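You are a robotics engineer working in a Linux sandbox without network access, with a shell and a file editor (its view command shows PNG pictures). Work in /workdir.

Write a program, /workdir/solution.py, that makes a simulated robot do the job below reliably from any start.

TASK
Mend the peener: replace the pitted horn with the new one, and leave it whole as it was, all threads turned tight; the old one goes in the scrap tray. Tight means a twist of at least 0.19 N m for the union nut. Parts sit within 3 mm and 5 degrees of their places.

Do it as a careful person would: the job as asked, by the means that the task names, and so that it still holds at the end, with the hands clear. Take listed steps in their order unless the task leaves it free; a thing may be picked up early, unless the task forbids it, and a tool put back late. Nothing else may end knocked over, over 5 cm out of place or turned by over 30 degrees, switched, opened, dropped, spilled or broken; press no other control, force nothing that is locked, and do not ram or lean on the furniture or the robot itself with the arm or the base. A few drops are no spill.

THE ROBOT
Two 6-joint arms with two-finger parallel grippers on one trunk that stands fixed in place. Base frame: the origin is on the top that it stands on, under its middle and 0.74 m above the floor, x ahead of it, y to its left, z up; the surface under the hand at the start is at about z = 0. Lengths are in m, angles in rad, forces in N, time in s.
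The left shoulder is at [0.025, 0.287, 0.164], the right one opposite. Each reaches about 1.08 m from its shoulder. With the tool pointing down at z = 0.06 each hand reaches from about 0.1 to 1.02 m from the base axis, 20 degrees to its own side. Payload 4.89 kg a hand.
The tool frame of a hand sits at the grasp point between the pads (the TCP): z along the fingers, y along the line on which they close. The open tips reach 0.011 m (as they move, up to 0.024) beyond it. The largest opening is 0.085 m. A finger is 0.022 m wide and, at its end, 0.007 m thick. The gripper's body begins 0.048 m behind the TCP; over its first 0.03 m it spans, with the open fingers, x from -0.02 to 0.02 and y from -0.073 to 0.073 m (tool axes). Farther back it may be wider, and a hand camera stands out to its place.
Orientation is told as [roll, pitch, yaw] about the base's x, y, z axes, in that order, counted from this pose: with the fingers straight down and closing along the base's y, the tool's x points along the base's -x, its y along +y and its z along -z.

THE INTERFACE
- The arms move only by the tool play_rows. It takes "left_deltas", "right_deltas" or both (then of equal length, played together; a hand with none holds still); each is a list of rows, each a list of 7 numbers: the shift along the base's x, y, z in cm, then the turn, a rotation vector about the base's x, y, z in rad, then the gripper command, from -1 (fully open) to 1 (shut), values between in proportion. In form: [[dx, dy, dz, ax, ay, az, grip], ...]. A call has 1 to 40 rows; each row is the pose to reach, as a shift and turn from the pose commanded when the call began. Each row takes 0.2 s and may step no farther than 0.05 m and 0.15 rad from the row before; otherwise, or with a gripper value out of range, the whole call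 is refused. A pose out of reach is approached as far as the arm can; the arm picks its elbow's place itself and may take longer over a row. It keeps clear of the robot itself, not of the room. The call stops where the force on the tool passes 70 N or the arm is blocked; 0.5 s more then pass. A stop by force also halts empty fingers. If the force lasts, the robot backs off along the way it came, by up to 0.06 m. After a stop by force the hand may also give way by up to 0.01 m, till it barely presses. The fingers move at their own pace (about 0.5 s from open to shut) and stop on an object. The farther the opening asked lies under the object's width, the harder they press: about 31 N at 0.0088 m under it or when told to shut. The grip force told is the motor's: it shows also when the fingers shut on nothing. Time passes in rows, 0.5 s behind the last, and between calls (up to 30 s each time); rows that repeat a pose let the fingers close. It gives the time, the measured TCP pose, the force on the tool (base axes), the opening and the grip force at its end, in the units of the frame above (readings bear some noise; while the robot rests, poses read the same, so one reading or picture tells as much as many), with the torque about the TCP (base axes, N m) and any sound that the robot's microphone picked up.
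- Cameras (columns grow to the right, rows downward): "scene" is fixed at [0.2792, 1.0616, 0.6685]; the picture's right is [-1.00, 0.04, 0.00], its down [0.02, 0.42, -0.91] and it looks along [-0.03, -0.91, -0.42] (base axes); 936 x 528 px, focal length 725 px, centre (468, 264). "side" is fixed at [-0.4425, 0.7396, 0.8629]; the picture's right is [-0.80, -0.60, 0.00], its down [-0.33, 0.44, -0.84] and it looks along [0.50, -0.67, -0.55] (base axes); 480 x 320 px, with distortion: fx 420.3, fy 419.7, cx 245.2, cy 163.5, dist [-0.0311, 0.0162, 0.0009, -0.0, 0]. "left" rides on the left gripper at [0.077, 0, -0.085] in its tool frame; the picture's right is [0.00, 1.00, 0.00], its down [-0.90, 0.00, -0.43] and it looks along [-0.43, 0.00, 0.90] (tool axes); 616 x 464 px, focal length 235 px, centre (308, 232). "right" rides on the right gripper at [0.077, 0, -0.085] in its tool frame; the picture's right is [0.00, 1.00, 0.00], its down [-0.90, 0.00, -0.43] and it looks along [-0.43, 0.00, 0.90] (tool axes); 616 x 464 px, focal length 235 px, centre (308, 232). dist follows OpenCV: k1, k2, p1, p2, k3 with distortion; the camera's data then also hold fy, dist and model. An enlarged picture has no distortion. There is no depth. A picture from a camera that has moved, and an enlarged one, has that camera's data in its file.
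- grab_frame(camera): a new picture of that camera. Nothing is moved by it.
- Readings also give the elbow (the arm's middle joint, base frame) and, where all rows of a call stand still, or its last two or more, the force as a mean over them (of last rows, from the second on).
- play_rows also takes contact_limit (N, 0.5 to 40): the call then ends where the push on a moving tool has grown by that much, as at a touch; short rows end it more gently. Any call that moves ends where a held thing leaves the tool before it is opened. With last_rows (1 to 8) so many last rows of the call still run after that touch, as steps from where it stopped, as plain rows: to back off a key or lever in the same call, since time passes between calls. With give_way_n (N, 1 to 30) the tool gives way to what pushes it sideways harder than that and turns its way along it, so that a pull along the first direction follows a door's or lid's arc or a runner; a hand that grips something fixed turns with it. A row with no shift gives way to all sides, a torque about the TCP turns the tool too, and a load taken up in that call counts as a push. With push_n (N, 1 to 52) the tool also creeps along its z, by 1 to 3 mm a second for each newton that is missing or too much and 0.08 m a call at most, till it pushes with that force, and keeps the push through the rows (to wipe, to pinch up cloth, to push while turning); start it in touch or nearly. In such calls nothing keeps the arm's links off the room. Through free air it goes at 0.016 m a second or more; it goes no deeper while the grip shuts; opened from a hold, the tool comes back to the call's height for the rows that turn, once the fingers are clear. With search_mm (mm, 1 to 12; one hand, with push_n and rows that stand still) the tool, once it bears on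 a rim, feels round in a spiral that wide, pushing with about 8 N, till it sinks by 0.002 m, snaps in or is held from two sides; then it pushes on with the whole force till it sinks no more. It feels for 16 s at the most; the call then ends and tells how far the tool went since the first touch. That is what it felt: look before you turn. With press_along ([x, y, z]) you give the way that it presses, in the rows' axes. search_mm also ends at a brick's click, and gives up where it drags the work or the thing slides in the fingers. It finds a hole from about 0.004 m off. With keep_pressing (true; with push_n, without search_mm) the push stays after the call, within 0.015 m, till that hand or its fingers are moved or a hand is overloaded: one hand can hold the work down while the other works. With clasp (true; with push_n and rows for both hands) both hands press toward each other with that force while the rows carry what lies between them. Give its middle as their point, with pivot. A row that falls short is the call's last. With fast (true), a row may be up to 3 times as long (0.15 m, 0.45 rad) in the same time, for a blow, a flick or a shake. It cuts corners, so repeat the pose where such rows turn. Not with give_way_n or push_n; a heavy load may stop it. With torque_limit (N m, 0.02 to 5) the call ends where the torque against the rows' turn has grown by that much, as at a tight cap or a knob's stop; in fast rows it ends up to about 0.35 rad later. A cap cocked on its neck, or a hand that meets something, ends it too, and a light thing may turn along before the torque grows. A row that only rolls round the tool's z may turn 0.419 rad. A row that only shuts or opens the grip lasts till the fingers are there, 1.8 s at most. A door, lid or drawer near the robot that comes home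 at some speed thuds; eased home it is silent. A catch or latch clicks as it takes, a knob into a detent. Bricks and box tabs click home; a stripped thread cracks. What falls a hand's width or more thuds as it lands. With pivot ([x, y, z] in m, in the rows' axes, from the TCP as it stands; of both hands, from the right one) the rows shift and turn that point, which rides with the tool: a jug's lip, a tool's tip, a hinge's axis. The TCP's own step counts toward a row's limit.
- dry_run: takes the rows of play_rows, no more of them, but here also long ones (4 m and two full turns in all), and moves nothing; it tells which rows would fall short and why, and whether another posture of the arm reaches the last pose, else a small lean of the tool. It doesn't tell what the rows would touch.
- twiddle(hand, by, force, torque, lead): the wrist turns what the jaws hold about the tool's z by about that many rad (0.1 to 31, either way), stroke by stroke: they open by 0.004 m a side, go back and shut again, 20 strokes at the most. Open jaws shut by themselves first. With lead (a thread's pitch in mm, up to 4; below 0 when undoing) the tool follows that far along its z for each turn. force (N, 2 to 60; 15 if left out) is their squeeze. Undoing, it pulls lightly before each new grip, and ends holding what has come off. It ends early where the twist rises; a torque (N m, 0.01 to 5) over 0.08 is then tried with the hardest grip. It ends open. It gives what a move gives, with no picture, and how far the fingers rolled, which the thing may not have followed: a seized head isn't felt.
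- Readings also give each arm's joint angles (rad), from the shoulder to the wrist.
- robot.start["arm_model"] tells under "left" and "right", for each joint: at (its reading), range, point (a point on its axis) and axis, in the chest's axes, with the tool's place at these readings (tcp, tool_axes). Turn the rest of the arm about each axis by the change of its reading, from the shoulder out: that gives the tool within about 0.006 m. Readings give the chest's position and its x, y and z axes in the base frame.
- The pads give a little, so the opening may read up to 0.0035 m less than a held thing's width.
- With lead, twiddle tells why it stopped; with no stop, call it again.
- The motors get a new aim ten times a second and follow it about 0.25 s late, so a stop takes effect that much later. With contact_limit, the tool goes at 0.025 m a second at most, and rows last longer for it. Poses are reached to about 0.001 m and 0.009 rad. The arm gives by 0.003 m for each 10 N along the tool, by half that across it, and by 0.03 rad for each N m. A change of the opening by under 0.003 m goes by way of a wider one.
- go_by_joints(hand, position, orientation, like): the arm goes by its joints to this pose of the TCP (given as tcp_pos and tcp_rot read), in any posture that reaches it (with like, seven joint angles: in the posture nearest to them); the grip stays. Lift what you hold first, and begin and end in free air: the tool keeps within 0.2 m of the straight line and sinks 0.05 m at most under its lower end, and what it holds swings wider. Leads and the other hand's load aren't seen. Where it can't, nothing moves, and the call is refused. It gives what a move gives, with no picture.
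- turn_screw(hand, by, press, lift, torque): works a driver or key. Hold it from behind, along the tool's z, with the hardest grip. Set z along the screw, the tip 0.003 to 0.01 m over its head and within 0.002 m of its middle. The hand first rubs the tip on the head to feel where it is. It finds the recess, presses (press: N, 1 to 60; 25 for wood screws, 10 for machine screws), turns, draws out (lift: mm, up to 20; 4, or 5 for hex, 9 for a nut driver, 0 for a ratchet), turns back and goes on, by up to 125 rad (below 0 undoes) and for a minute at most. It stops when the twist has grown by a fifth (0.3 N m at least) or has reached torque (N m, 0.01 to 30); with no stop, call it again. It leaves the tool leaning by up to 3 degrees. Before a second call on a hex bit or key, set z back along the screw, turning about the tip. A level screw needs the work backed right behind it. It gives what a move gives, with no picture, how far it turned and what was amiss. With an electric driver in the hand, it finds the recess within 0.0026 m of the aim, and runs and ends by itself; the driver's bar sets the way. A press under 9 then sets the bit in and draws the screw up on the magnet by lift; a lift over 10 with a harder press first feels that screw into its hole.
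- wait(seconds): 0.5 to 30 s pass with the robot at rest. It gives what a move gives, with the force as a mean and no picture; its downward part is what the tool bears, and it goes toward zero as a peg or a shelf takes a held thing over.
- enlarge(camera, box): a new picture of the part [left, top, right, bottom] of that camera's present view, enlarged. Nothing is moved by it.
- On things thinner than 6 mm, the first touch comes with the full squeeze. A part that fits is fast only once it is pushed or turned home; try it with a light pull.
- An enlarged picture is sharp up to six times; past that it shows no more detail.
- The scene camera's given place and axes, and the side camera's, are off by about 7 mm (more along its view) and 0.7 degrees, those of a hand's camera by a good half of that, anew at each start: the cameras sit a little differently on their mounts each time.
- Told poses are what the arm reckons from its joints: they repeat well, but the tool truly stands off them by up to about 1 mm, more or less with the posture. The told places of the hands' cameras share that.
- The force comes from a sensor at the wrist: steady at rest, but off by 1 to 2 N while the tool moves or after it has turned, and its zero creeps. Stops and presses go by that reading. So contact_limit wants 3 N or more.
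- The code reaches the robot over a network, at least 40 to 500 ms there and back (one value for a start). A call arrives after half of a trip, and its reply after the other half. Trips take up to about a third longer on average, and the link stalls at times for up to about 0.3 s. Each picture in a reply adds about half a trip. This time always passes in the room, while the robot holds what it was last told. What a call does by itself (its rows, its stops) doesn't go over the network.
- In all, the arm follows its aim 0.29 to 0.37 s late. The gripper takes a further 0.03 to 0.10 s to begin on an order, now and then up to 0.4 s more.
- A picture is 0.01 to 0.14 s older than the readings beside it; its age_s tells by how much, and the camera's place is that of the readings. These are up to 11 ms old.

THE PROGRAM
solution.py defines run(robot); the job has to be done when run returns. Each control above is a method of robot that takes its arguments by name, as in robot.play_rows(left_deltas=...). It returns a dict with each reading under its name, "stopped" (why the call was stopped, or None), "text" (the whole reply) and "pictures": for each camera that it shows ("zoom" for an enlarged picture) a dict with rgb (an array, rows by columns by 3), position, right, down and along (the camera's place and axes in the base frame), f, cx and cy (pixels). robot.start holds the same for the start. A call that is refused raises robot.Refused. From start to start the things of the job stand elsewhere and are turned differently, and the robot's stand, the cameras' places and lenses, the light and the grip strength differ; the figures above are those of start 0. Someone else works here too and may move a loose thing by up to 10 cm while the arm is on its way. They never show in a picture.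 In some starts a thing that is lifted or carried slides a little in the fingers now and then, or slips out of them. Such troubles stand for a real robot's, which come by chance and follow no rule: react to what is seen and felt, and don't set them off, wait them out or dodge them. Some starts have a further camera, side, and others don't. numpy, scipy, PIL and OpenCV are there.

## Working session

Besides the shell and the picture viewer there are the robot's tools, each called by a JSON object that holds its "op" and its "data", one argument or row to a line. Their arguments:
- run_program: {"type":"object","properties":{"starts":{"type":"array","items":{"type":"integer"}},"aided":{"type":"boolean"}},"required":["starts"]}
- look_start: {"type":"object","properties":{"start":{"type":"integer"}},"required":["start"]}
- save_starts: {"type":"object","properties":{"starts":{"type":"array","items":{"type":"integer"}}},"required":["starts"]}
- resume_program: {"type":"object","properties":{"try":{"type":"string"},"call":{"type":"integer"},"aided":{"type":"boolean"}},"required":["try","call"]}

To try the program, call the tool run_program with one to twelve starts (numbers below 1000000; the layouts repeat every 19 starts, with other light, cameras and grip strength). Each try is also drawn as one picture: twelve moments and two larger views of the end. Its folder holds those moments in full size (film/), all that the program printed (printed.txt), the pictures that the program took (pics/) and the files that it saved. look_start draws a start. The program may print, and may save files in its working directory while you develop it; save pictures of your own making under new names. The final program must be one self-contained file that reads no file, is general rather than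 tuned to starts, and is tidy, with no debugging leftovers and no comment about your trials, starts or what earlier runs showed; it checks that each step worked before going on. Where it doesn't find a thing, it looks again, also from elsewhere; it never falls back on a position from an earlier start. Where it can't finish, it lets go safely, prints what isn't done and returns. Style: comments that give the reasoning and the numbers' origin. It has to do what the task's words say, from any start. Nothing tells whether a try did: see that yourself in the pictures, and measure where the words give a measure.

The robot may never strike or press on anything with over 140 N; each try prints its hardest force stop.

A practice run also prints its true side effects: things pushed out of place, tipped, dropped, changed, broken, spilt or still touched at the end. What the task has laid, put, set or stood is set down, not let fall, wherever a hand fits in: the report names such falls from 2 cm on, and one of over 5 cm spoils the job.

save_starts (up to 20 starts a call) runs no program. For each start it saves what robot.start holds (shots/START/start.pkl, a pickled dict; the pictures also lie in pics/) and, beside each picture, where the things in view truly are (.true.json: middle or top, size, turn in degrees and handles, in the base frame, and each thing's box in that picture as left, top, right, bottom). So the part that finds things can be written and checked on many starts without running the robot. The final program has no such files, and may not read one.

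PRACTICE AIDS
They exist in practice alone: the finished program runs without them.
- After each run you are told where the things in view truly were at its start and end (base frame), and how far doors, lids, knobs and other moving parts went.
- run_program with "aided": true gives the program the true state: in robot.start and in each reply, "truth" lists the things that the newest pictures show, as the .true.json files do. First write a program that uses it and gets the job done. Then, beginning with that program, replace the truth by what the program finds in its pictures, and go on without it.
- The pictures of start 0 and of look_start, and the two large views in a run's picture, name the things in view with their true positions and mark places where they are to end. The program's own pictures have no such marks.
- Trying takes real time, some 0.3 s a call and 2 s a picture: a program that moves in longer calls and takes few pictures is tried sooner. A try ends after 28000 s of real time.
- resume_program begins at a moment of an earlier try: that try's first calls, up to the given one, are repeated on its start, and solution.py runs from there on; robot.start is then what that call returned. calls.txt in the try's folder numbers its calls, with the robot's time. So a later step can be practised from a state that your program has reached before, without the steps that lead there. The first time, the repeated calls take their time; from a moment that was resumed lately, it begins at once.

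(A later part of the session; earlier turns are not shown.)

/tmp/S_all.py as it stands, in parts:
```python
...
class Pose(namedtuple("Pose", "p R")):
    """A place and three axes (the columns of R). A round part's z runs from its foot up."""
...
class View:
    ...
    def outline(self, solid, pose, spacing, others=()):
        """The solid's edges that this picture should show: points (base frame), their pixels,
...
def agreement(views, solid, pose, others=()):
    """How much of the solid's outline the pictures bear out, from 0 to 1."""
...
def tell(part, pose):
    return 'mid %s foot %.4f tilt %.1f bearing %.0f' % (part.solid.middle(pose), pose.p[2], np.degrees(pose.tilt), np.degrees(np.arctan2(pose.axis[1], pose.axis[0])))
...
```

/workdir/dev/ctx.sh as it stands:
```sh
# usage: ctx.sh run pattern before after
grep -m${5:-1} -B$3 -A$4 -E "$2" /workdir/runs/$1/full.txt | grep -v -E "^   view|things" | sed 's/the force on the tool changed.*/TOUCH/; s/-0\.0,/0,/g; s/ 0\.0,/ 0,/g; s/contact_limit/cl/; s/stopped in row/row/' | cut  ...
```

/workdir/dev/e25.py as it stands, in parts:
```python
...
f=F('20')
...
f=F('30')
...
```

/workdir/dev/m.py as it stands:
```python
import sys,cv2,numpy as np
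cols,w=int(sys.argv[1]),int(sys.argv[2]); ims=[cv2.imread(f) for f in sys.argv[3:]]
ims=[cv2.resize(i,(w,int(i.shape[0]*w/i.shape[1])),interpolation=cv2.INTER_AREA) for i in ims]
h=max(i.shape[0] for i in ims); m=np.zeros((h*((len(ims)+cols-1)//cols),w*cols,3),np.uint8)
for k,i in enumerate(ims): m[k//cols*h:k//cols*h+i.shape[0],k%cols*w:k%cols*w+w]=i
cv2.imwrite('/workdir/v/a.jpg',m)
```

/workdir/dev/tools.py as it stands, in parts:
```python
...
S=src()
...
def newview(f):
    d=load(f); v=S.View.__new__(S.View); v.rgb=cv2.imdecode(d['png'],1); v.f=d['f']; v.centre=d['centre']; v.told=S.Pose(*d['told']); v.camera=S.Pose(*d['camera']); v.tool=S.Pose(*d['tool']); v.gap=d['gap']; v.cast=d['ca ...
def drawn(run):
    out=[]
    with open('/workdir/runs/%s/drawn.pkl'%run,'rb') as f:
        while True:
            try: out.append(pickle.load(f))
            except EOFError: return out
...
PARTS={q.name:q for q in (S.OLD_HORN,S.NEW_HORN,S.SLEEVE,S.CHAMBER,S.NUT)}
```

{"op": "run_program", "data": {
  "starts": [38,51,119,120,121,123,125,131],
  "aided": true
}}

```text
start 38: the program ran to its end; ended at 705 s after 349 calls; force stops 0; side effects: none; picture: runs/017_start38/film.png
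truly, at the start (base frame, m): shot chamber middle [0.175, 0.0, 0.121], turned -90.0 degrees; union nut middle [0.175, 0.0, 0.092], turned -90.0 degrees; scrap tray top [0.245, -0.22, 0.004], turned -90.0 degrees; leaflet middle [0.452, 0.005, 0.133], turned -89.0 degrees; grease tub middle [0.545, -0.61, 0.045], turned -105.0 degrees; horn stand middle [0.235, 0.2, 0.015], turned -90.0 degrees; scrap tray middle [0.245, -0.22, 0.014], turned -90.0 degrees
truly, at the end (base frame, m): horn middle [0.175, 0.0, 0.093], turned -90.0 degrees; shot chamber middle [0.175, 0.0, 0.121], turned 180.0 degrees; union nut middle [0.175, 0.0, 0.092], turned 0.0 degrees; pitted horn middle [0.255, -0.22, 0.015], turned -80.0 degrees; scrap tray top [0.245, -0.22, 0.004], turned -90.0 degrees; scrap tray middle [0.245, -0.22, 0.014], turned -90.0 degrees; leaflet middle [0.452, 0.005, 0.133], turned -89.0 degrees
The union nut is down, and has taken a twist of 0.34 N m.
The peener is mended, and the pitted horn is in the scrap tray.

start 51: the program ran to its end; ended at 959 s after 416 calls; force stops 0; side effects: none; picture: runs/017_start51/film.png
truly, at the start (base frame, m): horn middle [0.115, 0.133, 0.028], turned -161.0 degrees; shot chamber middle [0.175, 0.0, 0.121], turned -90.0 degrees; union nut middle [0.175, 0.0, 0.092], turned -90.0 degrees; scrap tray top [0.245, -0.22, 0.004], turned -90.0 degrees; leaflet middle [0.46, 0.001, 0.133], turned -83.0 degrees
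truly, at the end (base frame, m): horn middle [0.175, 0.0, 0.093], turned -156.0 degrees; shot chamber middle [0.175, 0.0, 0.121], turned 165.0 degrees; union nut middle [0.175, 0.0, 0.092], turned 10.0 degrees; pitted horn middle [0.245, -0.206, 0.016], turned -168.0 degrees; scrap tray top [0.245, -0.22, 0.004], turned -90.0 degrees; scrap tray middle [0.245, -0.22, 0.014], turned -90.0 degrees; leaflet middle [0.46, 0.001, 0.133], turned -83.0 degrees
While taking off the union nut: the part has slipped out of the fingers.
While putting on the shot chamber: the part has slipped out of the fingers.
The union nut is down, and has taken a twist of 0.29 N m.
The peener is mended, and the pitted horn is in the scrap tray.

start 119: the program ran to its end; ended at 762 s after 403 calls; force stops 0; side effects: none; picture: runs/017_start119/film.png
truly, at the start (base frame, m): horn middle [0.141, 0.228, 0.028], turned 103.0 degrees; shot chamber middle [0.175, 0.1, 0.121], turned -90.0 degrees; union nut middle [0.175, 0.1, 0.092], turned -90.0 degrees; scrap tray top [0.245, -0.12, 0.004], turned -90.0 degrees; leaflet middle [0.462, 0.021, 0.133], turned -101.0 degrees; sleeve carton middle [0.54, 0.68, 0.03], turned -83.0 degrees; scrap tray middle [0.245, -0.12, 0.014], turned -90.0 degrees; horn stand middle [0.235, 0.3, 0.015], turned -90.0 degrees
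truly, at the end (base frame, m): horn middle [0.175, 0.1, 0.093], turned 104.0 degrees; guide sleeve middle [0.174, 0.1, 0.089], turned 130.0 degrees; shot chamber middle [0.175, 0.101, 0.121], turned -129.0 degrees; union nut middle [0.175, 0.1, 0.092], turned 49.0 degrees; pitted horn middle [0.247, -0.108, 0.016], turned 16.0 degrees; scrap tray top [0.245, -0.12, 0.004], turned -90.0 degrees; scrap tray middle [0.245, -0.12, 0.014], turned -90.0 degrees; leaflet middle [0.462, 0.021, 0.133], turned -101.0 degrees
The union nut is down, and has taken a twist of 0.33 N m.
The peener is mended, and the pitted horn is in the scrap tray.

start 120: the program ran to its end; ended at 511 s after 302 calls; force stops 0; side effects: none; picture: runs/017_start120/film.png
truly, at the start (base frame, m): horn middle [0.353, 0.129, 0.028], turned 45.0 degrees; shot chamber middle [0.225, 0.05, 0.121], turned -90.0 degrees; union nut middle [0.225, 0.05, 0.092], turned -90.0 degrees; scrap tray top [0.295, -0.17, 0.004], turned -90.0 degrees; leaflet middle [0.51, 0.112, 0.133], turned -82.0 degrees; horn stand middle [0.285, 0.25, 0.015], turned -90.0 degrees; scrap tray middle [0.295, -0.17, 0.014], turned -90.0 degrees
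truly, at the end (base frame, m): 
While taking off the union nut: no hand can get at it.
While taking off the union nut: no hand can get at it.
While putting on the guide sleeve: no hand can get at it.
While putting on the guide sleeve: no hand can get at it.
While putting on the guide sleeve: no hand can get at it.
While putting on the guide sleeve: no hand can get at it.
While putting on the guide sleeve: no hand can get at it.
While putting on the guide sleeve: no hand can get at it.
While putting on the guide sleeve: no hand can get at it.
While putting on the guide sleeve: no hand can get at it.
Giving up: putting on the guide sleeve has failed 8 times. Not done: putting on the guide sleeve; putting on the shot chamber; putting on the union nut; tightening the union nut; checking on the pitted horn.

start 121: the program ran to its end; ended at 752 s after 383 calls; force stops 0; side effects: none; picture: runs/017_start121/film.png
truly, at the start (base frame, m): horn middle [0.197, 0.283, 0.012], turned 53.0 degrees; shot chamber middle [0.325, 0.05, 0.121], turned -90.0 degrees; union nut middle [0.325, 0.05, 0.092], turned -90.0 degrees; scrap tray top [0.395, -0.17, 0.004], turned -90.0 degrees; leaflet middle [0.615, 0.059, 0.133], turned -87.0 degrees; sleeve carton middle [0.69, 0.63, 0.03], turned -83.0 degrees; scrap tray middle [0.395, -0.17, 0.014], turned -90.0 degrees; horn stand middle [0.317, 0.295, 0.015], turned -79.0 degrees
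truly, at the end (base frame, m): horn middle [0.325, 0.05, 0.093], turned 5.0 degrees; shot chamber middle [0.324, 0.05, 0.121], turned 143.0 degrees; union nut middle [0.325, 0.05, 0.092], turned 11.0 degrees; pitted horn middle [0.389, -0.16, 0.016], turned -180.0 degrees; scrap tray top [0.395, -0.17, 0.004], turned -90.0 degrees; scrap tray middle [0.395, -0.17, 0.014], turned -90.0 degrees; leaflet middle [0.615, 0.059, 0.133], turned -87.0 degrees
The union nut is down, and has taken a twist of 0.34 N m.
The peener is mended, and the pitted horn is in the scrap tray.

start 123: the program ran to its end; ended at 631 s after 338 calls; force stops 0; side effects: none; picture: runs/017_start123/film.png
truly, at the start (base frame, m): horn middle [0.235, -0.005, 0.028], turned 30.0 degrees; shot chamber middle [0.325, 0.0, 0.121], turned -90.0 degrees; union nut middle [0.325, 0.0, 0.092], turned -90.0 degrees; scrap tray top [0.395, -0.22, 0.004], turned -90.0 degrees; leaflet middle [0.604, -0.115, 0.133], turned -88.0 degrees; horn stand middle [0.385, 0.2, 0.015], turned -90.0 degrees; scrap tray middle [0.395, -0.22, 0.014], turned -90.0 degrees
truly, at the end (base frame, m): horn middle [0.325, 0.0, 0.093], turned 30.0 degrees; shot chamber middle [0.325, 0.0, 0.121], turned -172.0 degrees; union nut middle [0.325, 0.0, 0.092], turned -2.0 degrees; pitted horn middle [0.406, -0.215, 0.016], turned 106.0 degrees; scrap tray top [0.395, -0.22, 0.004], turned -90.0 degrees; scrap tray middle [0.395, -0.22, 0.014], turned -90.0 degrees; leaflet middle [0.604, -0.115, 0.133], turned -88.0 degrees
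The union nut is down, and has taken a twist of 0.32 N m.
The peener is mended, and the pitted horn is in the scrap tray.

start 125: the program ran to its end; ended at 835 s after 451 calls; force stops 0; side effects: none; picture: runs/017_start125/film.png
truly, at the start (base frame, m): horn middle [0.179, 0.066, 0.04], turned 170.0 degrees; shot chamber middle [0.125, 0.05, 0.121], turned -90.0 degrees; union nut middle [0.125, 0.05, 0.092], turned -90.0 degrees; scrap tray top [0.195, -0.17, 0.004], turned -90.0 degrees; leaflet middle [0.405, -0.078, 0.133], turned -99.0 degrees
truly, at the end (base frame, m): horn middle [0.125, 0.05, 0.093], turned 171.0 degrees; guide sleeve middle [0.125, 0.051, 0.089], turned 64.0 degrees; shot chamber middle [0.126, 0.05, 0.121], turned -74.0 degrees; union nut middle [0.125, 0.05, 0.092], turned 50.0 degrees; pitted horn middle [0.198, -0.183, 0.016], turned 179.0 degrees; scrap tray top [0.195, -0.17, 0.004], turned -90.0 degrees; scrap tray middle [0.195, -0.17, 0.014], turned -90.0 degrees; leaflet middle [0.405, -0.078, 0.133], turned -99.0 degrees
While taking off the union nut: no hand can get at it.
While taking off the guide sleeve: it doesn't come to rest at the height that it should.
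While taking off the guide sleeve: it doesn't come to rest at the height that it should.
While taking off the guide sleeve: it doesn't come to rest at the height that it should.
While taking off the guide sleeve: it doesn't come to rest at the height that it should.
While taking off the guide sleeve: it doesn't come to rest at the height that it should.
The union nut is down, and has taken a twist of 0.31 N m.
The peener is mended, and the pitted horn is in the scrap tray.

start 131: the program ran to its end; ended at 815 s after 415 calls; force stops 0; side effects: none; picture: runs/017_start131/film.png
truly, at the start (base frame, m): horn middle [0.325, -0.117, 0.011], turned 7.0 degrees; shot chamber middle [0.325, 0.0, 0.121], turned -90.0 degrees; union nut middle [0.325, 0.0, 0.092], turned -90.0 degrees; scrap tray top [0.395, -0.22, 0.004], turned -90.0 degrees; leaflet middle [0.609, -0.009, 0.133], turned -95.0 degrees; horn stand middle [0.385, 0.2, 0.015], turned -90.0 degrees; scrap tray middle [0.395, -0.22, 0.014], turned -90.0 degrees; grease tub middle [0.695, -0.61, 0.045], turned -105.0 degrees
truly, at the end (base frame, m): horn middle [0.325, 0.0, 0.093], turned -40.0 degrees; shot chamber middle [0.326, 0.0, 0.121], turned 100.0 degrees; union nut middle [0.325, 0.0, 0.092], turned -5.0 degrees; pitted horn middle [0.406, -0.22, 0.015], turned -63.0 degrees; scrap tray top [0.395, -0.22, 0.004], turned -90.0 degrees; scrap tray middle [0.395, -0.22, 0.014], turned -90.0 degrees; leaflet middle [0.609, -0.009, 0.133], turned -95.0 degrees
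While taking off the union nut: it doesn't come to rest at the height that it should.
While taking off the shot chamber: the fingers have touched something on their way down.
While taking off the shot chamber: the fingers have touched something on their way down.
The union nut is down, and has taken a twist of 0.35 N m.
The peener is mended, and the pitted horn is in the scrap tray.
```

```bash
cd /workdir/dev; grep -E "==|TEST|TROUBLE|plan|measured|rests" ../runs/017_start120/log.txt | cut -c1-150 | head -40; grep TRUTH ../runs/017_start120/full.txt | tac | awk '!s[$2$3]++' | head -12; cat mock.py; cat t10.py
```

```text
== finding the peener 0.0 cpu 1
== finding the new horn 31.0 cpu 11
  measured new horn mid [0.3533 0.1282 0.0273] foot -0.0002 tilt 0.2 bearing 69
  plan new horn left 0.04 lean 0
== taking off the union nut 57.4 cpu 29
  plan union nut left 8.19 lean 0
     rests at -0.0
  TEST turn over union nut
TROUBLE taking off the union nut no hand can get at it
== taking off the union nut 163.5 cpu 34
  TEST turn over union nut
TROUBLE taking off the union nut no hand can get at it
== taking off the union nut 174.1 cpu 41
== taking off the shot chamber 188.1 cpu 46
  plan shot chamber left 2.24 lean 55
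     rests at 1.2
  TEST turn over shot chamber
  plan shot chamber left 2.07 lean 135
     rests at -0.5
== taking off the guide sleeve 268.4 cpu 54
  plan guide sleeve left 2.07 lean 30
     rests at 1.4
== scrapping the pitted horn 301.9 cpu 59
  plan pitted horn left 2.21 lean 45
     rests at 0.5
== putting on the new horn 337.8 cpu 65
  plan new horn left 0.04 lean 0
== putting on the guide sleeve 366.7 cpu 68
  TEST forget guide sleeve mid [ 0.3464 -0.03    0.0172] foot 0.0172 tilt 90.0 bearing -82
  TEST other arm
  measured guide sleeve mid [0.0338 0.5179 0.0178] foot 0.0178 tilt 90.0 bearing -139
TROUBLE putting on the guide sleeve no hand can get at it
== putting on the guide sleeve 424.9 cpu 94
TROUBLE putting on the guide sleeve no hand can get at it
== putting on the guide sleeve 437.9 cpu 101
TROUBLE putting on the guide sleeve no hand can get at it
== putting on the guide sleeve 448.8 cpu 107
TROUBLE putting on the guide sleeve no hand can get at it
== putting on the guide sleeve 459.8 cpu 113
TROUBLE putting on the guide sleeve no hand can get at it
   TRUTH shot chamber [0.091, 0.106, 0.022] z[-0.001, 0.044] y-69.0 t176
   TRUTH union nut [0.164, -0.09, 0.02] z[0.0, 0.039] y-3.0 t0
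   TRUTH guide sleeve [0.225, 0.05, 0.089] z[0.078, 0.1] y-90.0 t0
   TRUTH pitted horn [0.225, 0.05, 0.093] z[0.065, 0.12] y-90.0 t0
   TRUTH horn stand [0.285, 0.25, 0.015] z[0.0, 0.029] y-90.0 t0
   TRUTH scrap tray [0.295, -0.17, 0.014] z[0.0, 0.028] y-90.0 t0
   TRUTH leaflet [0.51, 0.112, 0.133] z[0.0, 0.265] y-82.0 t0
   TRUTH horn [0.353, 0.129, 0.028] z[0.0, 0.055] y45.0 t0
from tools import *
L=load('layouts.pkl'); st=load(sorted(glob.glob('../shots/*/start.pkl'))[0])
class Fake:
    class Refused(Exception): pass
    def __init__(s):
        s.start={k:v for k,v in st.items() if k!='pictures'}; s.s=dict(s.start); s.s['text']=''; s.s['stopped']=None; s.s['time_s']=0; s.job=None; s.nut=0
    def dry_run(s,**k): return {'text':'every row is in reach'}
    def play_rows(s,**k):
        h='left' if 'left_deltas' in k else 'right'; rows=np.array(k[h+'_deltas']); assert 1<=len(rows)<=40,len(rows)
        R=S.Rotation.from_rotvec(np.r_[[[0,0,0]],rows[:,3:6]]); da=(R[1:]*R[:-1].inv()).magnitude(); dp=np.linalg.norm(np.diff(np.r_[[[0,0,0]],rows[:,:3]],axis=0),axis=1)
        assert dp.max()<=5 and (da.max()<=.15 or (dp.max()==0 and da.max()<.419)),(dp.max(),da.max())
        r=rows[-1]; d=s.s=dict(s.s)
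        d[h+'_tcp_pos']=np.add(d[h+'_tcp_pos'],r[:3]/100); d[h+'_tcp_rot']=(R[-1]*S.Rotation.from_euler('xyz',d[h+'_tcp_rot'])).as_euler('xyz')
        g=(1-r[6])/2*.085; d[h+'_grasp_force']=0
        if s.job.span and abs(g-s.job.span+.012)<1e-5: g=s.job.span; d[h+'_grasp_force']=31
        d[h+'_finger_gap']=g; d['time_s']+=max(.2*len(rows),dp.sum()/2.5 if 'contact_limit' in k else 0)+.8; d['stopped']=None
        if 'contact_limit' in k and .125<dp.max()<=.151 and r[2]<0: d['stopped']='touch'; d[h+'_tcp_pos'][2]+=.006
        if k.get('torque_limit')==.16: d['stopped']='torque'
        d[h+'_wrist_torque']=[0,0,.4 if 0<da.max()<.031 and dp.max()==0 else 0]
        return d
class J(S.Job):
    def calibrate(s): s.look_round(s.scene.peener.p+S.UP*.11,(.09,0,0,0),.1); s.arm.calibrated=True
    def confirm(s,p): return s.scene.parts[p]
    def check_grip(s): return True
    def check_ground(s,p): print('   at',S.tell(s.held,p),'tool slant %.0f'%(180-np.degrees(s.arm.pose.tilt)))
    def sight_peener(s,*a): pass
    def recover(s): s.handled=None; s.survey(S.STATIONS[0])
import types; S.likeness=S.agreement=lambda *a:1; S.Arm.look=lambda *a:None; S.Arm.look_closely=lambda *a:types.SimpleNamespace(outline=lambda *a:[[]])
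def setup(s):
    T=L[s]; j=J(Fake()); sc=j.scene; j.robot.job=j
    def P(n,dx=0): c=T[n]['centre']; return S.upright(c[0],c[1],0,np.radians(T[n]['yaw']+90))@S.upright(dx,0)
    j.arm=j.arms[1]; j.use(j.arms[0]); j.survey(S.STATIONS[0])
    sc.peener=P('union nut'); sc.parts={p:sc.seat(p) for p in (S.OLD_HORN,S.SLEEVE,S.CHAMBER)}; sc.parts[S.NUT]=S.upright(*sc.peener.p[:2],.072)
    j.calibrate()
    sc.tray=P('scrap tray'); sc.stand=P('horn stand'); sc.leaflet=P('leaflet',-.094); sc.bare=np.ones(S.BENCH.shape[:2])
    b={1:-87,2:-38,7:-94,8:-21,17:-84}.get(s); h=T['horn']['centre']
    g=S.NEW_HORN.solid.resting(h[0],h[1],0 if b else h[2]-.028,0 if b is None else S.NEW_HORN.lie,np.radians(b or 0))
    j.look_round(np.array(h),(0,0),.1); sc.parts[S.NEW_HORN]=g
    return j
if __name__=='__main__':
  for s in [int(a) for a in sys.argv[1:]] or range(19):
    print('=======',s); j=setup(s)
    try:
        for x in j.steps()[1:]: j.persist(*x)
        j.leave(); print('END',j.arm.reply['time_s'])
    except S.Trouble as e: print('FAIL',e)
import mock
from mock import *
import io,contextlib,copy
rng=np.random.default_rng(int(sys.argv[1])); res=[]
def drop(j,part):
    sc=j.scene; blocks=sc.blocks(part)[1:]
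    for _ in range(1000):
        tilt=rng.choice([0,np.pi,part.lie,part.lie,part.lie]); b=rng.uniform(-np.pi,np.pi)
        if part is S.SLEEVE and tilt>3: tilt=0
        p=sc.peener.p+rng.uniform(.04,.22)*S.heading(rng.uniform(0,7))
        floor=0.012 if np.abs(sc.peener.into(p)[:2]).max()<.05 else 0
        def free(p):
            pose=part.solid.resting(p[0],p[1],floor+1e-4,tilt,b); return min(k.distance(pose.out(part.solid.skin())).min() for k in blocks)>0
        if not free(p): continue
        if tilt==part.lie and not floor:
            for _ in range(int(rng.uniform(0,150))):
                q=p+.001*S.heading(b+np.pi/2)
                if not free(q): break
                p=q
        if p[0]<-.08: continue
        return part.solid.resting(p[0],p[1],floor,tilt,b if tilt else 0)
for it in range(int(sys.argv[2])):
    s=int(rng.integers(19)); out=io.StringIO()
    with contextlib.redirect_stdout(out):
        j=setup(s); sc=j.scene
        for p in (S.NUT,S.CHAMBER,S.SLEEVE): sc.parts[p]=j.bench_goals(p)[0][1]
        sc.parts[S.OLD_HORN]=j.tray_goals(S.OLD_HORN)[0][1]
        k=int(rng.integers(4)); part=S.ASSEMBLY[k]
        for p in S.ASSEMBLY[:k]: sc.parts[p]=sc.seat(p)
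        pose=sc.parts[part]=drop(j,part); j.survey(S.STATIONS[0]); t=time.time()
        try: j.persist('x',lambda:j.put_on(part)); ok=True
        except S.Trouble: ok=False
    L_=[l.strip().replace(part.name,'').replace('plan ','') for l in out.getvalue().split('\n') if 'plan' in l or 'TROUBLE' in l]
    print('OK  ' if ok else 'FAIL',s,part.name,S.tell(part,pose),'| %.0fs'%(time.time()-t),*L_[:3],flush=True)
    if not ok:
        d=[k.distance(pose.out(part.solid.skin())).min() for k in sc.blocks(part)]; print('      near',*[(sc.blocks(part)[i].pose.p.round(3),sc.blocks(part)[i].half.round(3),round(d[i],3)) for i in np.argsort(d)[:3] if i]); pickle.dump((s,part.name,{p.name:tuple(q) for p,q in sc.parts.items()}),open('/tmp/fail_%s_%d.pkl'%(sys.argv[1],it),'wb'))
```

```bash
cd /workdir/dev; sh ctx.sh 017_start125 "TROUBLE taking off the guide" 22 34 | cut -c1-200; echo; sh ctx.sh 017_start131 "TROUBLE taking off the shot" 12 3 | cut -c1-200
```

```text
     peener shift [ 0.7982  0.2629 -0.3131] [0.1247 0.0515 0.    ]
     likeness guide sleeve 0.63 warmth 0.45
   #110 l 1 [0.07, 0.03, 0, 0, 0, 0, -0.14]  t 230.2 [0.1425, 0.0566, 0.1016] [0.001, -0.956, -2.883] [0.4, -0.2, 0.1] [0.0, 0.02, -0.02] 0.048 0.0  
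   #111 l 1 [0.0, 0, 0, 0, 0, 0, 0.47]  t 231.3 [0.1428, 0.0561, 0.1018] [0.0, -0.958, -2.882] [1.9, -0.2, 3.4] [0.0, 0.1, -0.01] 0.034 41.8  
   TRUTH guide sleeve [0.124, 0.051, 0.089] z[0.078, 0.1] y-90.0 t0
   #112 l 18 [0.0, 0, 8.5, 0, 0, 0, 0.47] {'cl': 20} t 235.6 [0.1418, 0.0563, 0.1866] [0.0, -0.956, -2.883] [-0.4, 0.2, -1.3] [-0.03, 0.09, 0.03] 0.034 41.5  
   TRUTH guide sleeve [0.124, 0.051, 0.174] z[0.163, 0.185] y-90.0 t1
     in hand 2 0.68 [ 0.5 -0.   0. ] 0.0 deg | 0.78 [ 1.6 -0.8 -1.2] 0.0 deg | 0.78 [ 1.6 -0.8 -1.2] 0.0 deg |
   #115 l 31 [10.72, -7.59, -4.74, 2.19, 1.26, 2.44, 0.47]  t 243.9 [0.2487, -0.0194, 0.1389] [-0.002, 0.611, 0.782] [-1.2, -0.9, -4.9] [-0.03, 0.1, -0.01] 0.034 42.3  
   TRUTH guide sleeve [0.24, -0.029, 0.12] z[0.099, 0.141] y135.0 t90
     in hand 2 0.48 [ 0.3 -1.  -1.2] 0.0 deg | 0.73 [ 1.8 -0.2 -4.3] 0.1 deg | 0.73 [ 1.8 -0.2 -4.3] 0.1 deg |
   TRUTH guide sleeve [0.24, -0.029, 0.12] z[0.099, 0.142] y135.0 t90
     ground shown 0.27 wrong 0.031
   #118 l 1 [-0.06, -0.17, -0.25, 0, 0, 0, 0.47]  t 245.3 [0.2488, -0.0215, 0.136] [-0.002, 0.611, 0.78] [-1.3, -1.4, -5.0] [0.04, 0.11, -0.04] 0.034 41.7  
   TRUTH guide sleeve [0.24, -0.031, 0.117] z[0.096, 0.138] y135.0 t90
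   #119 l 25 [0, 0, -9.85, 0, 0, 0, 0.47] {'cl': 5} t 251.0 [0.2481, -0.0221, 0.038] [-0.002, 0.611, 0.782] [0.1, 0.3, 0.1] [-0.03, -0.01, 0.01] 0.034 41.3  
   TRUTH guide sleeve [0.24, -0.031, 0.019] z[-0.002, 0.04] y135.0 t90
   #120 l 9 [0, 0, -1.25, 0, 0, 0, 0.47] {'cl': 5} t 252.4 [0.2488, -0.0217, 0.0358] [-0.002, 0.611, 0.78] [0.3, -0.1, 0.2] [-0.01, 0.02, 0.0] 0.034 41.5 row 4 (left hand): TOUCH
   TRUTH guide sleeve [0.24, -0.031, 0.017] z[-0.004, 0.038] y135.0 t90
TROUBLE taking off the guide sleeve it doesn't come to rest at the height that it should
== taking off the guide sleeve 252.4 cpu 48
     in hand 2 0.78 [ 2.  -0.2 -4.3] 0.0 deg | 0.70 [ 1.4  0.5 -3.2] 0.3 deg | 0.78 [ 2.  -0.2 -4.3] 0.0 deg |
   #122 l 21 [0.0, 0, 10.0, 0, 0, 0, 0.47] {'cl': 20} t 258.6 [0.248, -0.0215, 0.1354] [-0.002, 0.611, 0.78] [0.3, -0.2, -0.4] [0.01, 0.03, -0.04] 0.034 41.9  
   TRUTH guide sleeve [0.239, -0.031, 0.117] z[0.096, 0.138] y135.0 t90
   #124 l 23 [-1.01, -2.05, 0.07, 0, 0, -2.49, 0.47]  t 264.0 [0.2383, -0.0418, 0.1364] [0.007, 0.616, -1.704] [6.4, 3.2, 4.1] [-0.75, 0.8, 0.5] 0.034 41.5  
   TRUTH guide sleeve [0.24, -0.029, 0.118] z[0.097, 0.139] y-8.0 t90
     in hand 2 0.71 [ 3.3 -0.2 -4.2] 0.0 deg | 0.73 [ 2.7  0.6 -3.1] 0.3 deg | 0.73 [ 2.7  0.6 -3.1] 0.3 deg |
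   TRUTH guide sleeve [0.24, -0.029, 0.117] z[0.096, 0.138] y-8.0 t90
     ground shown 0.27 wrong 0.025
   #127 l 1 [-0.09, -0.13, 0.04, 0, 0, 0, 0.47]  t 265.4 [0.2375, -0.0428, 0.1371] [0.007, 0.611, -1.702] [5.9, 3.7, 4.1] [-0.78, 0.75, 0.45] 0.034 42.0  
   TRUTH guide sleeve [0.239, -0.03, 0.118] z[0.097, 0.139] y-8.0 t90
   #128 l 25 [0, 0, -9.92, 0, 0, 0, 0.47] {'cl': 5} t 271.1 [0.2377, -0.0435, 0.0378] [0.007, 0.612, -1.702] [0.1, -0.1, 0.5] [-0.04, 0.01, 0.01] 0.034 42.1  
   TRUTH guide sleeve [0.24, -0.031, 0.019] z[-0.002, 0.04] y-8.0 t90
   #129 l 8 [0, 0, -1.19, 0, 0, 0, 0.47] {'cl': 5} t 272.4 [0.2375, -0.0437, 0.0359] [0.007, 0.612, -1.702] [0.3, -0.3, 0.6] [0.03, 0.03, 0.02] 0.034 41.7 row 3 (left hand): TOUCH
   TRUTH guide sleeve [0.24, -0.031, 0.017] z[-0.004, 0.038] y-8.0 t90
TROUBLE taking off the guide sleeve it doesn't come to rest at the height that it should
== taking off the guide sleeve 272.4 cpu 50
     in hand 2 0.76 [ 2.9  0.6 -3.1] 0.3 deg | 0.66 [ 3.7  1.1 -4.1] 0.4 deg | 0.76 [ 2.9  0.6 -3.1] 0.3 deg |
   #131 l 21 [0.0, 0, 10.0, 0, 0, 0, 0.47] {'cl': 20} t 278.5 [0.2374, -0.0432, 0.1361] [0.007, 0.611, -1.702] [-0.7, 0.3, -0.6] [0.01, -0.07, -0.07] 0.034 41.6  
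   TRUTH guide sleeve [0.239, -0.03, 0.117] z[0.096, 0.138] y-8.0 t90
   #133 l 2 [0.24, -0.03, 0.07, 0, 0.01, 0.17, 0.47]  t 279.7 [0.2403, -0.0434, 0.1365] [-0.002, 0.621, -1.545] [-0.5, -0.3, -1.1] [0.1, -0.05, -0.06] 0.034 41.9  
   TRUTH guide sleeve [0.24, -0.03, 0.118] z[0.097, 0.139] y2.0 t91
     in hand 2 0.81 [ 2.9  0.6 -3.1] 0.3 deg | 0.73 [ 2.9  0.6 -3. ] 0.0 deg | 0.81 [ 2.9  0.6 -3.1] 0.3 deg |
     ground shown 0.27 wrong 0.027
   #136 l 1 [0.0, 0, 0, 0, 0, 0, 0.47]  t 281.1 [0.2402, -0.0434, 0.1365] [-0.002, 0.621, -1.546] [-1.0, -0.1, -0.9] [0.08, -0.11, -0.1] 0.034 41.3  
   #137 l 25 [0, 0, -9.89, 0, 0, 0, 0.47] {'cl': 5} t 286.8 [0.2398, -0.0438, 0.0374] [-0.002, 0.621, -1.546] [0.1, -0.1, 0.0] [0.01, 0, 0.03] 0.034 41.2  
   TRUTH guide sleeve [0.24, -0.031, 0.019] z[-0.003, 0.04] y2.0 t91
   #138 l 8 [0, 0, -1.18, 0, 0, 0, 0.47] {'cl': 5} t 288.2 [0.2399, -0.044, 0.0358] [-0.002, 0.62, -1.546] [-0.1, 0.1, 0.7] [-0.06, -0.02, -0.01] 0.034 41.5 row 4 (left hand): TOUCH

     moved [ 1.9273 -2.2559  0.    ]
     likeness shot chamber 0.64 warmth 1.83
  TEST turn over shot chamber
  plan shot chamber left 5.02 lean 135
   #102 l 1 [0.0, 0, 0, 0, 0, 0, -0.14]  t 227.3 [0.2012, -0.1131, 0.103] [-0.002, 0.872, -2.372] [-0.4, -0.3, -1.2] [0.13, -0.11, -0.04] 0.0487 0.1  
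   #104 l 29 [3.18, 2.01, 1.13, 0.07, -0.5, 3.08, -0.14]  t 234.1 [0.2324, -0.0929, 0.1144] [0.325, 0.649, 0.976] [5.3, 4.6, 0.7] [-0.46, 0.68, 0.12] 0.0487 0.0  
     moved [0.8299 0.6582 0.    ]
     likeness shot chamber 0.69 warmth 1.27
   #106 l 16 [0.1, 0.06, -8.0, 0, 0, 0, -0.14] {'cl': 5} t 238.8 [0.2342, -0.0925, 0.0412] [0.325, 0.645, 0.974] [-0.2, 1.3, -0.5] [-0.19, 0.03, 0.12] 0.0487 0.0 row 16 (left hand): TOUCH
   TRUTH guide sleeve [0.326, 0.001, 0.089] z[0.078, 0.1] y-90.0 t0
TROUBLE taking off the shot chamber the fingers have touched something on their way down
== taking off the shot chamber 238.8 cpu 39
   #107 l 1 [0.0, 0, 0, 0, 0, 0, -0.14]  t 239.8 [0.2342, -0.0926, 0.0413] [0.326, 0.647, 0.974] [0.0, 1.0, -0.8] [-0.15, 0.06, 0.08] 0.0487 0.0  
   #108 l 5 [0.0, 0, 7.0, 0, 0, 0, -0.14]  t 241.5 [0.2341, -0.0925, 0.1112] [0.325, 0.647, 0.974] [0.0, 1.0, -1.1] [-0.16, 0.09, 0.09] 0.0487 0.2  
```

```bash
cd /workdir/dev; grep "TRUTH guide" ../runs/017_start120/full.txt | tail -3; sh ctx.sh 017_start120 "measured guide" 22 3 | cut -c1-180; ls ../runs/017_start120/*measure*; python3 m.py 2 700 $(ls ../runs/017_start120/*measure* | tail -2); grep -c "on the rim" ../runs/017*/log.txt
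```

```text
   TRUTH guide sleeve [0.225, 0.05, 0.089] z[0.078, 0.1] y-90.0 t0
   dry right hand would fall short: row 26, 27, 28 (row 26: the arm would meet the other arm; short by 0.018 m and 0.035 rad; no clear posture reaches the last pose from here; it d
   dry right hand would fall short: row 26, 27, 28 (row 26: the arm would meet the other arm; short by 0.021 m and 0.07 rad; no clear posture reaches the last pose from here; it do
   dry right hand would fall short: row 26, 27, 28 (row 26: the arm would meet the other arm; short by 0.021 m and 0.035 rad; no clear posture reaches the last pose from here; it d
   dry right hand would fall short: row 13, 14, 15 (row 13: the arm would meet the other arm; short by 0.022 m and 0.07 rad; no clear posture reaches the last pose from here; it do
  no way to [0.0859 0.3789 0.244 ] [ 0.  0. -1.]
   #236 r 13 [-43.58, 31.42, -4.6, 0, 0, 1.18, -1.0]  t 418.0 [-0.056, 0.3138, 0.3141] [-0.005, 0.002, 1.176] [0.9, 1.5, -1.1] [-0.2, 0.17, -0.02] 0.0852 0.0  
   dry right hand would fall short: row 7, 8, 9, 10, 11, 12, 13, 14, 15 (row 7: the arm would meet the other arm; short by 0.004 m and 0.017 rad; no clear posture reaches the last 
   dry right hand would fall short: row 24, 25, 26, 27, 28 (row 24: the arm would meet the other arm; short by 0.04 m and 0.035 rad; no clear posture reaches the last pose from her
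   dry right hand would fall short: row 24, 25, 26, 27, 28 (row 24: the arm would meet the other arm; short by 0.034 m and 0.017 rad; no clear posture reaches the last pose from he
   dry right hand would fall short: row 24, 25, 26, 27, 28 (row 24: the arm would meet the other arm; short by 0.038 m and 0.035 rad; no clear posture reaches the last pose from he
   dry right hand would fall short: row 25, 26, 27, 28 (row 25: the arm would meet the other arm; short by 0.026 m and 0.017 rad; no clear posture reaches the last pose from here; 
  no way to [-0.1271  0.3619  0.314 ] [ 0.  0. -1.]
   dry right hand would fall short: row 12, 13, 14, 15 (row 12: the arm would meet the other arm; short by 0.011 m and 0.035 rad; no clear posture reaches the last pose from here; 
   dry right hand would fall short: row 25, 26, 27, 28 (row 25: the arm would meet the other arm; short by 0.068 m and 0.07 rad; no clear posture reaches the last pose from here; i
   dry right hand would fall short: row 23, 24, 25, 26, 27, 28 (row 23: the arm would meet the other arm; short by 0.046 m and 0.035 rad; no clear posture reaches the last pose fro
   dry right hand would fall short: row 25, 26, 27, 28 (row 25: the arm would meet the other arm; short by 0.063 m and 0.07 rad; no clear posture reaches the last pose from here; i
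   dry right hand would fall short: row 12, 13, 14, 15 (row 12: the arm would meet the other arm; short by 0.014 m and 0.035 rad; no clear posture reaches the last pose from here; 
  no way to [-0.1836  0.3054  0.394 ] [ 0.  0. -1.]
   dry right hand would fall short: row 7, 8, 9, 10, 11, 12, 13, 14, 15 (row 7: the arm would meet the other arm; short by 0.005 m and 0.017 rad; another posture of the arm reaches
   #250 r 17 [23.98, 4.78, 0, 0, 0, 1.18, -1.0]  t 424.9 [0.1838, 0.3618, 0.3139] [0.005, 0.003, 2.354] [2.8, 3.2, -2.2] [-0.44, 0.45, -0.02] 0.0852 0.1  
  measured guide sleeve mid [0.0338 0.5179 0.0178] foot 0.0178 tilt 90.0 bearing -139
     likeness guide sleeve 0.38 warmth 0.18
TROUBLE putting on the guide sleeve no hand can get at it
== putting on the guide sleeve 424.9 cpu 94
../runs/017_start120/d005_measure.jpg
../runs/017_start120/d006_measure.jpg
../runs/017_start120/d043_measure.jpg
../runs/017_start120/d044_measure.jpg
../runs/017_start119/log.txt:0
../runs/017_start120/log.txt:0
../runs/017_start121/log.txt:0
../runs/017_start123/log.txt:0
../runs/017_start125/log.txt:0
../runs/017_start131/log.txt:0
../runs/017_start38/log.txt:0
../runs/017_start51/log.txt:0
```

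View /workdir/v/a.jpg

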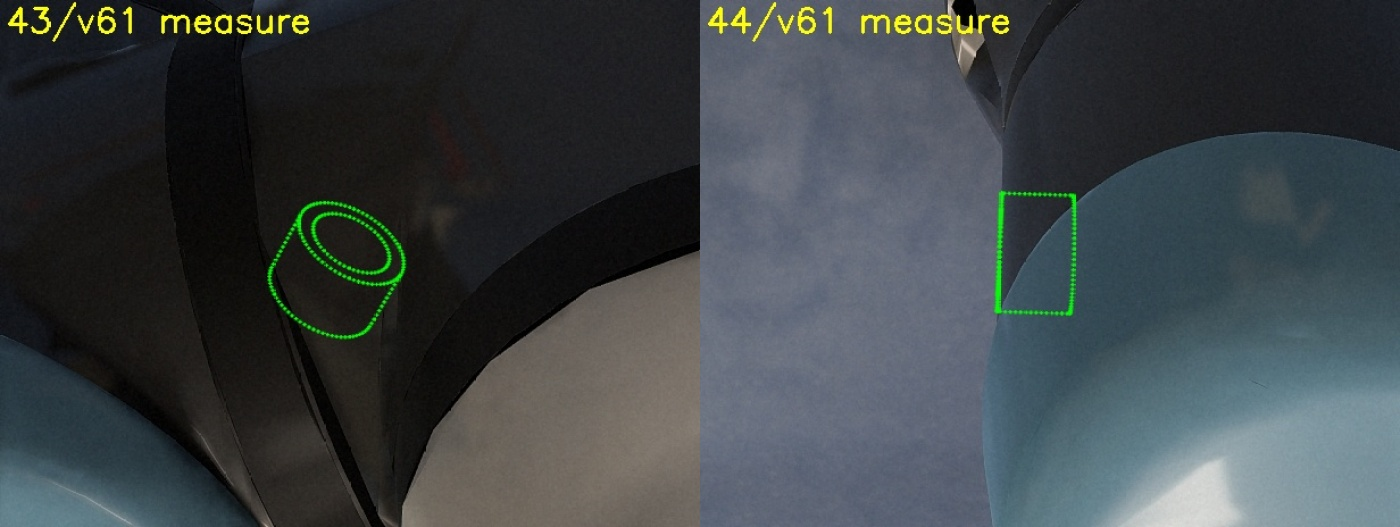

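```bash
cd /workdir/dev; grep -A5 "TEST other arm" ../runs/017_start120/log.txt | cut -c1-150;  grep "candidate guide" ../runs/017_start120/log.txt; cat > t16.py <<'EOF'
from tools import *
for run in sys.argv[1:]:
    try: D=drawn(run)
    except FileNotFoundError: continue
    i=0
    while i<len(D):
        n,tag,items=D[i]
        if tag!='measure': i+=1; continue
        k=sum(1 for d in D[i:i+3] if d[0]==n and d[1]=='measure'); i+=k
        fs=sorted(glob.glob('/workdir/runs/%s/v*_zoom.pkl'%run)); fs=[f for f in fs if int(f.split('/v')[-1][:3])<=n][-k:]
        vs=[newview(f) for f in fs]; part=PARTS[items[0][0]]; pose=S.Pose(*items[0][1])
        others=[(PARTS[a].solid if a in PARTS else S.BODY,S.Pose(*b)) for a,b in items[1:]]
        per=[(round(float(S.agreement([v],part.solid,pose,others)),2),len(v.outline(part.solid,pose,.0015,others)[0])) for v in vs]
        if min(per)[0]<.53: print(run,part.name,'%.2f'%S.agreement(vs,part.solid,pose,others),per,S.tell(part,pose))
EOF
python3 t16.py $(cd ../runs; ls -d 012* 013* 014* 016* 017*)
```

```text
  TEST other arm
calibration [-0.4006 -0.8497  0.2946  0.8245 -0.2209 -2.7763 -0.0821  0.2097] [-0.7393 -0.7698  3.5716  2.545  -2.4403  2.5453 -2.4198 22.2357]
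  marks [[0.58, 0.63, 0.61, 0.6], [0.72, 0.66, 0.64, 0.63]]
things ('tray', (array([ 0.291 , -0.1635]), 0)) ('leaflet', (array([0.42  , 0.1005]), 6)) ('stand', (array([0.2895, 0.2505]), 0)) ('plate', (array([0.
  candidate guide sleeve 0.58 [0.0285 0.5175 0.024 ]
  candidate guide sleeve 0.54 [0.081  0.5565 0.024 ]
  candidate guide sleeve 0.58 [0.0285 0.5175 0.024 ]
  candidate guide sleeve 0.54 [0.081  0.5565 0.024 ]
  candidate guide sleeve 0.53 [0.567 0.6   0.024]
  candidate guide sleeve 0.52 [ 0.3465 -0.027   0.024 ]
012_start20 new horn 0.55 [(0.52, 164), (0.58, 183)] mid [ 0.0952 -0.2041  0.0109] foot 0.0135 tilt 95.4 bearing -92
013_start38 pitted horn 0.23 [(0.29, 149), (0.17, 181)] mid [0.2306 0.1503 0.0206] foot 0.0293 tilt 108.4 bearing 178
013_start38 pitted horn 0.23 [(0.11, 159), (0.37, 139)] mid [0.23   0.2243 0.0308] foot 0.0572 tilt 163.9 bearing 49
013_start38 pitted horn 0.22 [(0.32, 149), (0.23, 164), (0.13, 183)] mid [0.2302 0.1509 0.014 ] foot 0.0172 tilt 96.8 bearing 178
013_start38 pitted horn 0.10 [(0.09, 114), (0.09, 118), (0.12, 133)] mid [0.2426 0.1558 0.0281] foot 0.0014 tilt 13.7 bearing 86
013_start38 pitted horn 0.25 [(0.39, 139), (0.13, 157)] mid [0.2308 0.2249 0.0278] foot 0.0544 tilt 164.9 bearing 53
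013_start38 pitted horn 0.25 [(0.18, 179), (0.32, 149)] mid [0.23   0.1501 0.0217] foot 0.0315 tilt 110.9 bearing 178
013_start38 pitted horn 0.24 [(0.35, 164), (0.25, 160), (0.13, 187)] mid [0.2302 0.1514 0.0124] foot 0.0143 tilt 93.8 bearing 180
013_start38 pitted horn 0.13 [(0.13, 114), (0.18, 118), (0.07, 133)] mid [0.2401 0.1596 0.0264] foot -0.0003 tilt 14.6 bearing 89
013_start38 pitted horn 0.24 [(0.4, 135), (0.11, 157)] mid [0.2319 0.2249 0.0284] foot 0.0547 tilt 163.7 bearing 45
013_start38 pitted horn 0.20 [(0.21, 151), (0.19, 187)] mid [0.2312 0.1516 0.0068] foot 0.0103 tilt 97.4 bearing -172
013_start38 pitted horn 0.20 [(0.23, 151), (0.24, 164), (0.13, 187)] mid [0.2307 0.1527 0.0151] foot 0.0196 tilt 99.3 bearing -177
013_start38 pitted horn 0.14 [(0.12, 131), (0.1, 118), (0.21, 118)] mid [0.2372 0.1578 0.0264] foot -0.0003 tilt 13.9 bearing 180
013_start38 pitted horn 0.23 [(0.29, 149), (0.19, 181)] mid [0.2305 0.1505 0.0206] foot 0.0292 tilt 108.4 bearing 178
013_start38 pitted horn 0.26 [(0.13, 159), (0.41, 135)] mid [0.2316 0.2249 0.0286] foot 0.0549 tilt 163.4 bearing 48
013_start38 pitted horn 0.22 [(0.31, 149), (0.22, 164), (0.13, 183)] mid [0.2304 0.151  0.0142] foot 0.0176 tilt 97.1 bearing 178
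013_start38 pitted horn 0.19 [(0.2, 108), (0.19, 124)] mid [0.2176 0.2111 0.0522] foot 0.0255 tilt 13.7 bearing -126
013_start38 pitted horn 0.20 [(0.21, 149), (0.19, 187)] mid [0.2312 0.1521 0.0079] foot 0.0120 tilt 98.6 bearing -172
013_start38 pitted horn 0.22 [(0.31, 151), (0.23, 164), (0.13, 183)] mid [0.2302 0.1508 0.0142] foot 0.0175 tilt 96.8 bearing 178
013_start38 pitted horn 0.13 [(0.13, 114), (0.2, 118), (0.07, 135)] mid [0.2405 0.1593 0.0262] foot -0.0005 tilt 14.3 bearing 91
013_start38 pitted horn 0.24 [(0.29, 149), (0.19, 179)] mid [0.2308 0.1505 0.0203] foot 0.0295 tilt 109.4 bearing 178
013_start38 pitted horn 0.26 [(0.13, 157), (0.4, 141)] mid [0.2309 0.2254 0.028 ] foot 0.0546 tilt 165.4 bearing 51
013_start38 pitted horn 0.23 [(0.35, 166), (0.24, 162), (0.13, 185)] mid [0.2301 0.1518 0.0132] foot 0.0153 tilt 94.2 bearing -179
013_start38 pitted horn 0.14 [(0.07, 131), (0.1, 118), (0.24, 118)] mid [0.2379 0.1576 0.0252] foot -0.0015 tilt 14.2 bearing 177
013_start44 union nut 0.48 [(0.54, 275), (0.41, 275)] mid [ 0.1512 -0.0753  0.0197] foot 0.0002 tilt 0.8 bearing 17
013_start54 union nut 0.51 [(0.53, 277), (0.49, 277)] mid [ 0.2111 -0.1362  0.0201] foot 0.0006 tilt 0.5 bearing 85
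014_start103 union nut 0.10 [(0.05, 138), (0.13, 270)] mid [0.2812 0.1765 0.0116] foot 0.0060 tilt 73.3 bearing -12
014_start26 new horn 0.49 [(0.34, 160), (0.61, 187)] mid [0.1962 0.2817 0.0121] foot 0.0148 tilt 95.5 bearing -91
016_start103 new horn 0.52 [(0.44, 164), (0.6, 183)] mid [0.2761 0.1914 0.011 ] foot 0.0138 tilt 95.8 bearing -19
016_start112 new horn 0.53 [(0.52, 195), (0.54, 185)] mid [ 0.3252 -0.1175  0.0109] foot 0.0134 tilt 95.3 bearing -85
016_start115 new horn 0.53 [(0.47, 164), (0.57, 185)] mid [ 0.0963 -0.2045  0.0111] foot 0.0138 tilt 95.7 bearing -93
016_start116 new horn 0.29 [(0.32, 164), (0.27, 184)] mid [0.2578 0.1001 0.0124] foot 0.0137 tilt 92.7 bearing -0
017_start119 guide sleeve 0.55 [(0.46, 94), (0.61, 181)] mid [0.2883 0.0155 0.0175] foot 0.0173 tilt 89.3 bearing 105
017_start119 union nut 0.53 [(0.55, 275), (0.52, 275)] mid [0.3003 0.18   0.0199] foot 0.0004 tilt 0.1 bearing -57
017_start120 new horn 0.58 [(0.68, 122), (0.48, 122)] mid [0.3533 0.1282 0.0273] foot -0.0002 tilt 0.2 bearing 69
017_start120 guide sleeve 0.38 [(0.16, 183), (0.61, 187)] mid [0.0338 0.5179 0.0178] foot 0.0178 tilt 90.0 bearing -139
017_start125 guide sleeve 0.56 [(0.62, 183), (0.51, 185)] mid [ 0.0608 -0.1486  0.0172] foot 0.0170 tilt 88.7 bearing 134
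017_start125 shot chamber 0.44 [(0.28, 215), (0.59, 221)] mid [0.3155 0.2216 0.0131] foot 0.0153 tilt 96.0 bearing 67
017_start131 new horn 0.55 [(0.52, 157), (0.57, 181)] mid [ 0.3253 -0.1171  0.0108] foot 0.0133 tilt 95.2 bearing -84
017_start51 shot chamber 0.57 [(0.61, 255), (0.51, 178)] mid [ 0.1245 -0.1739  0.0152] foot 0.0175 tilt 96.4 bearing 169
```

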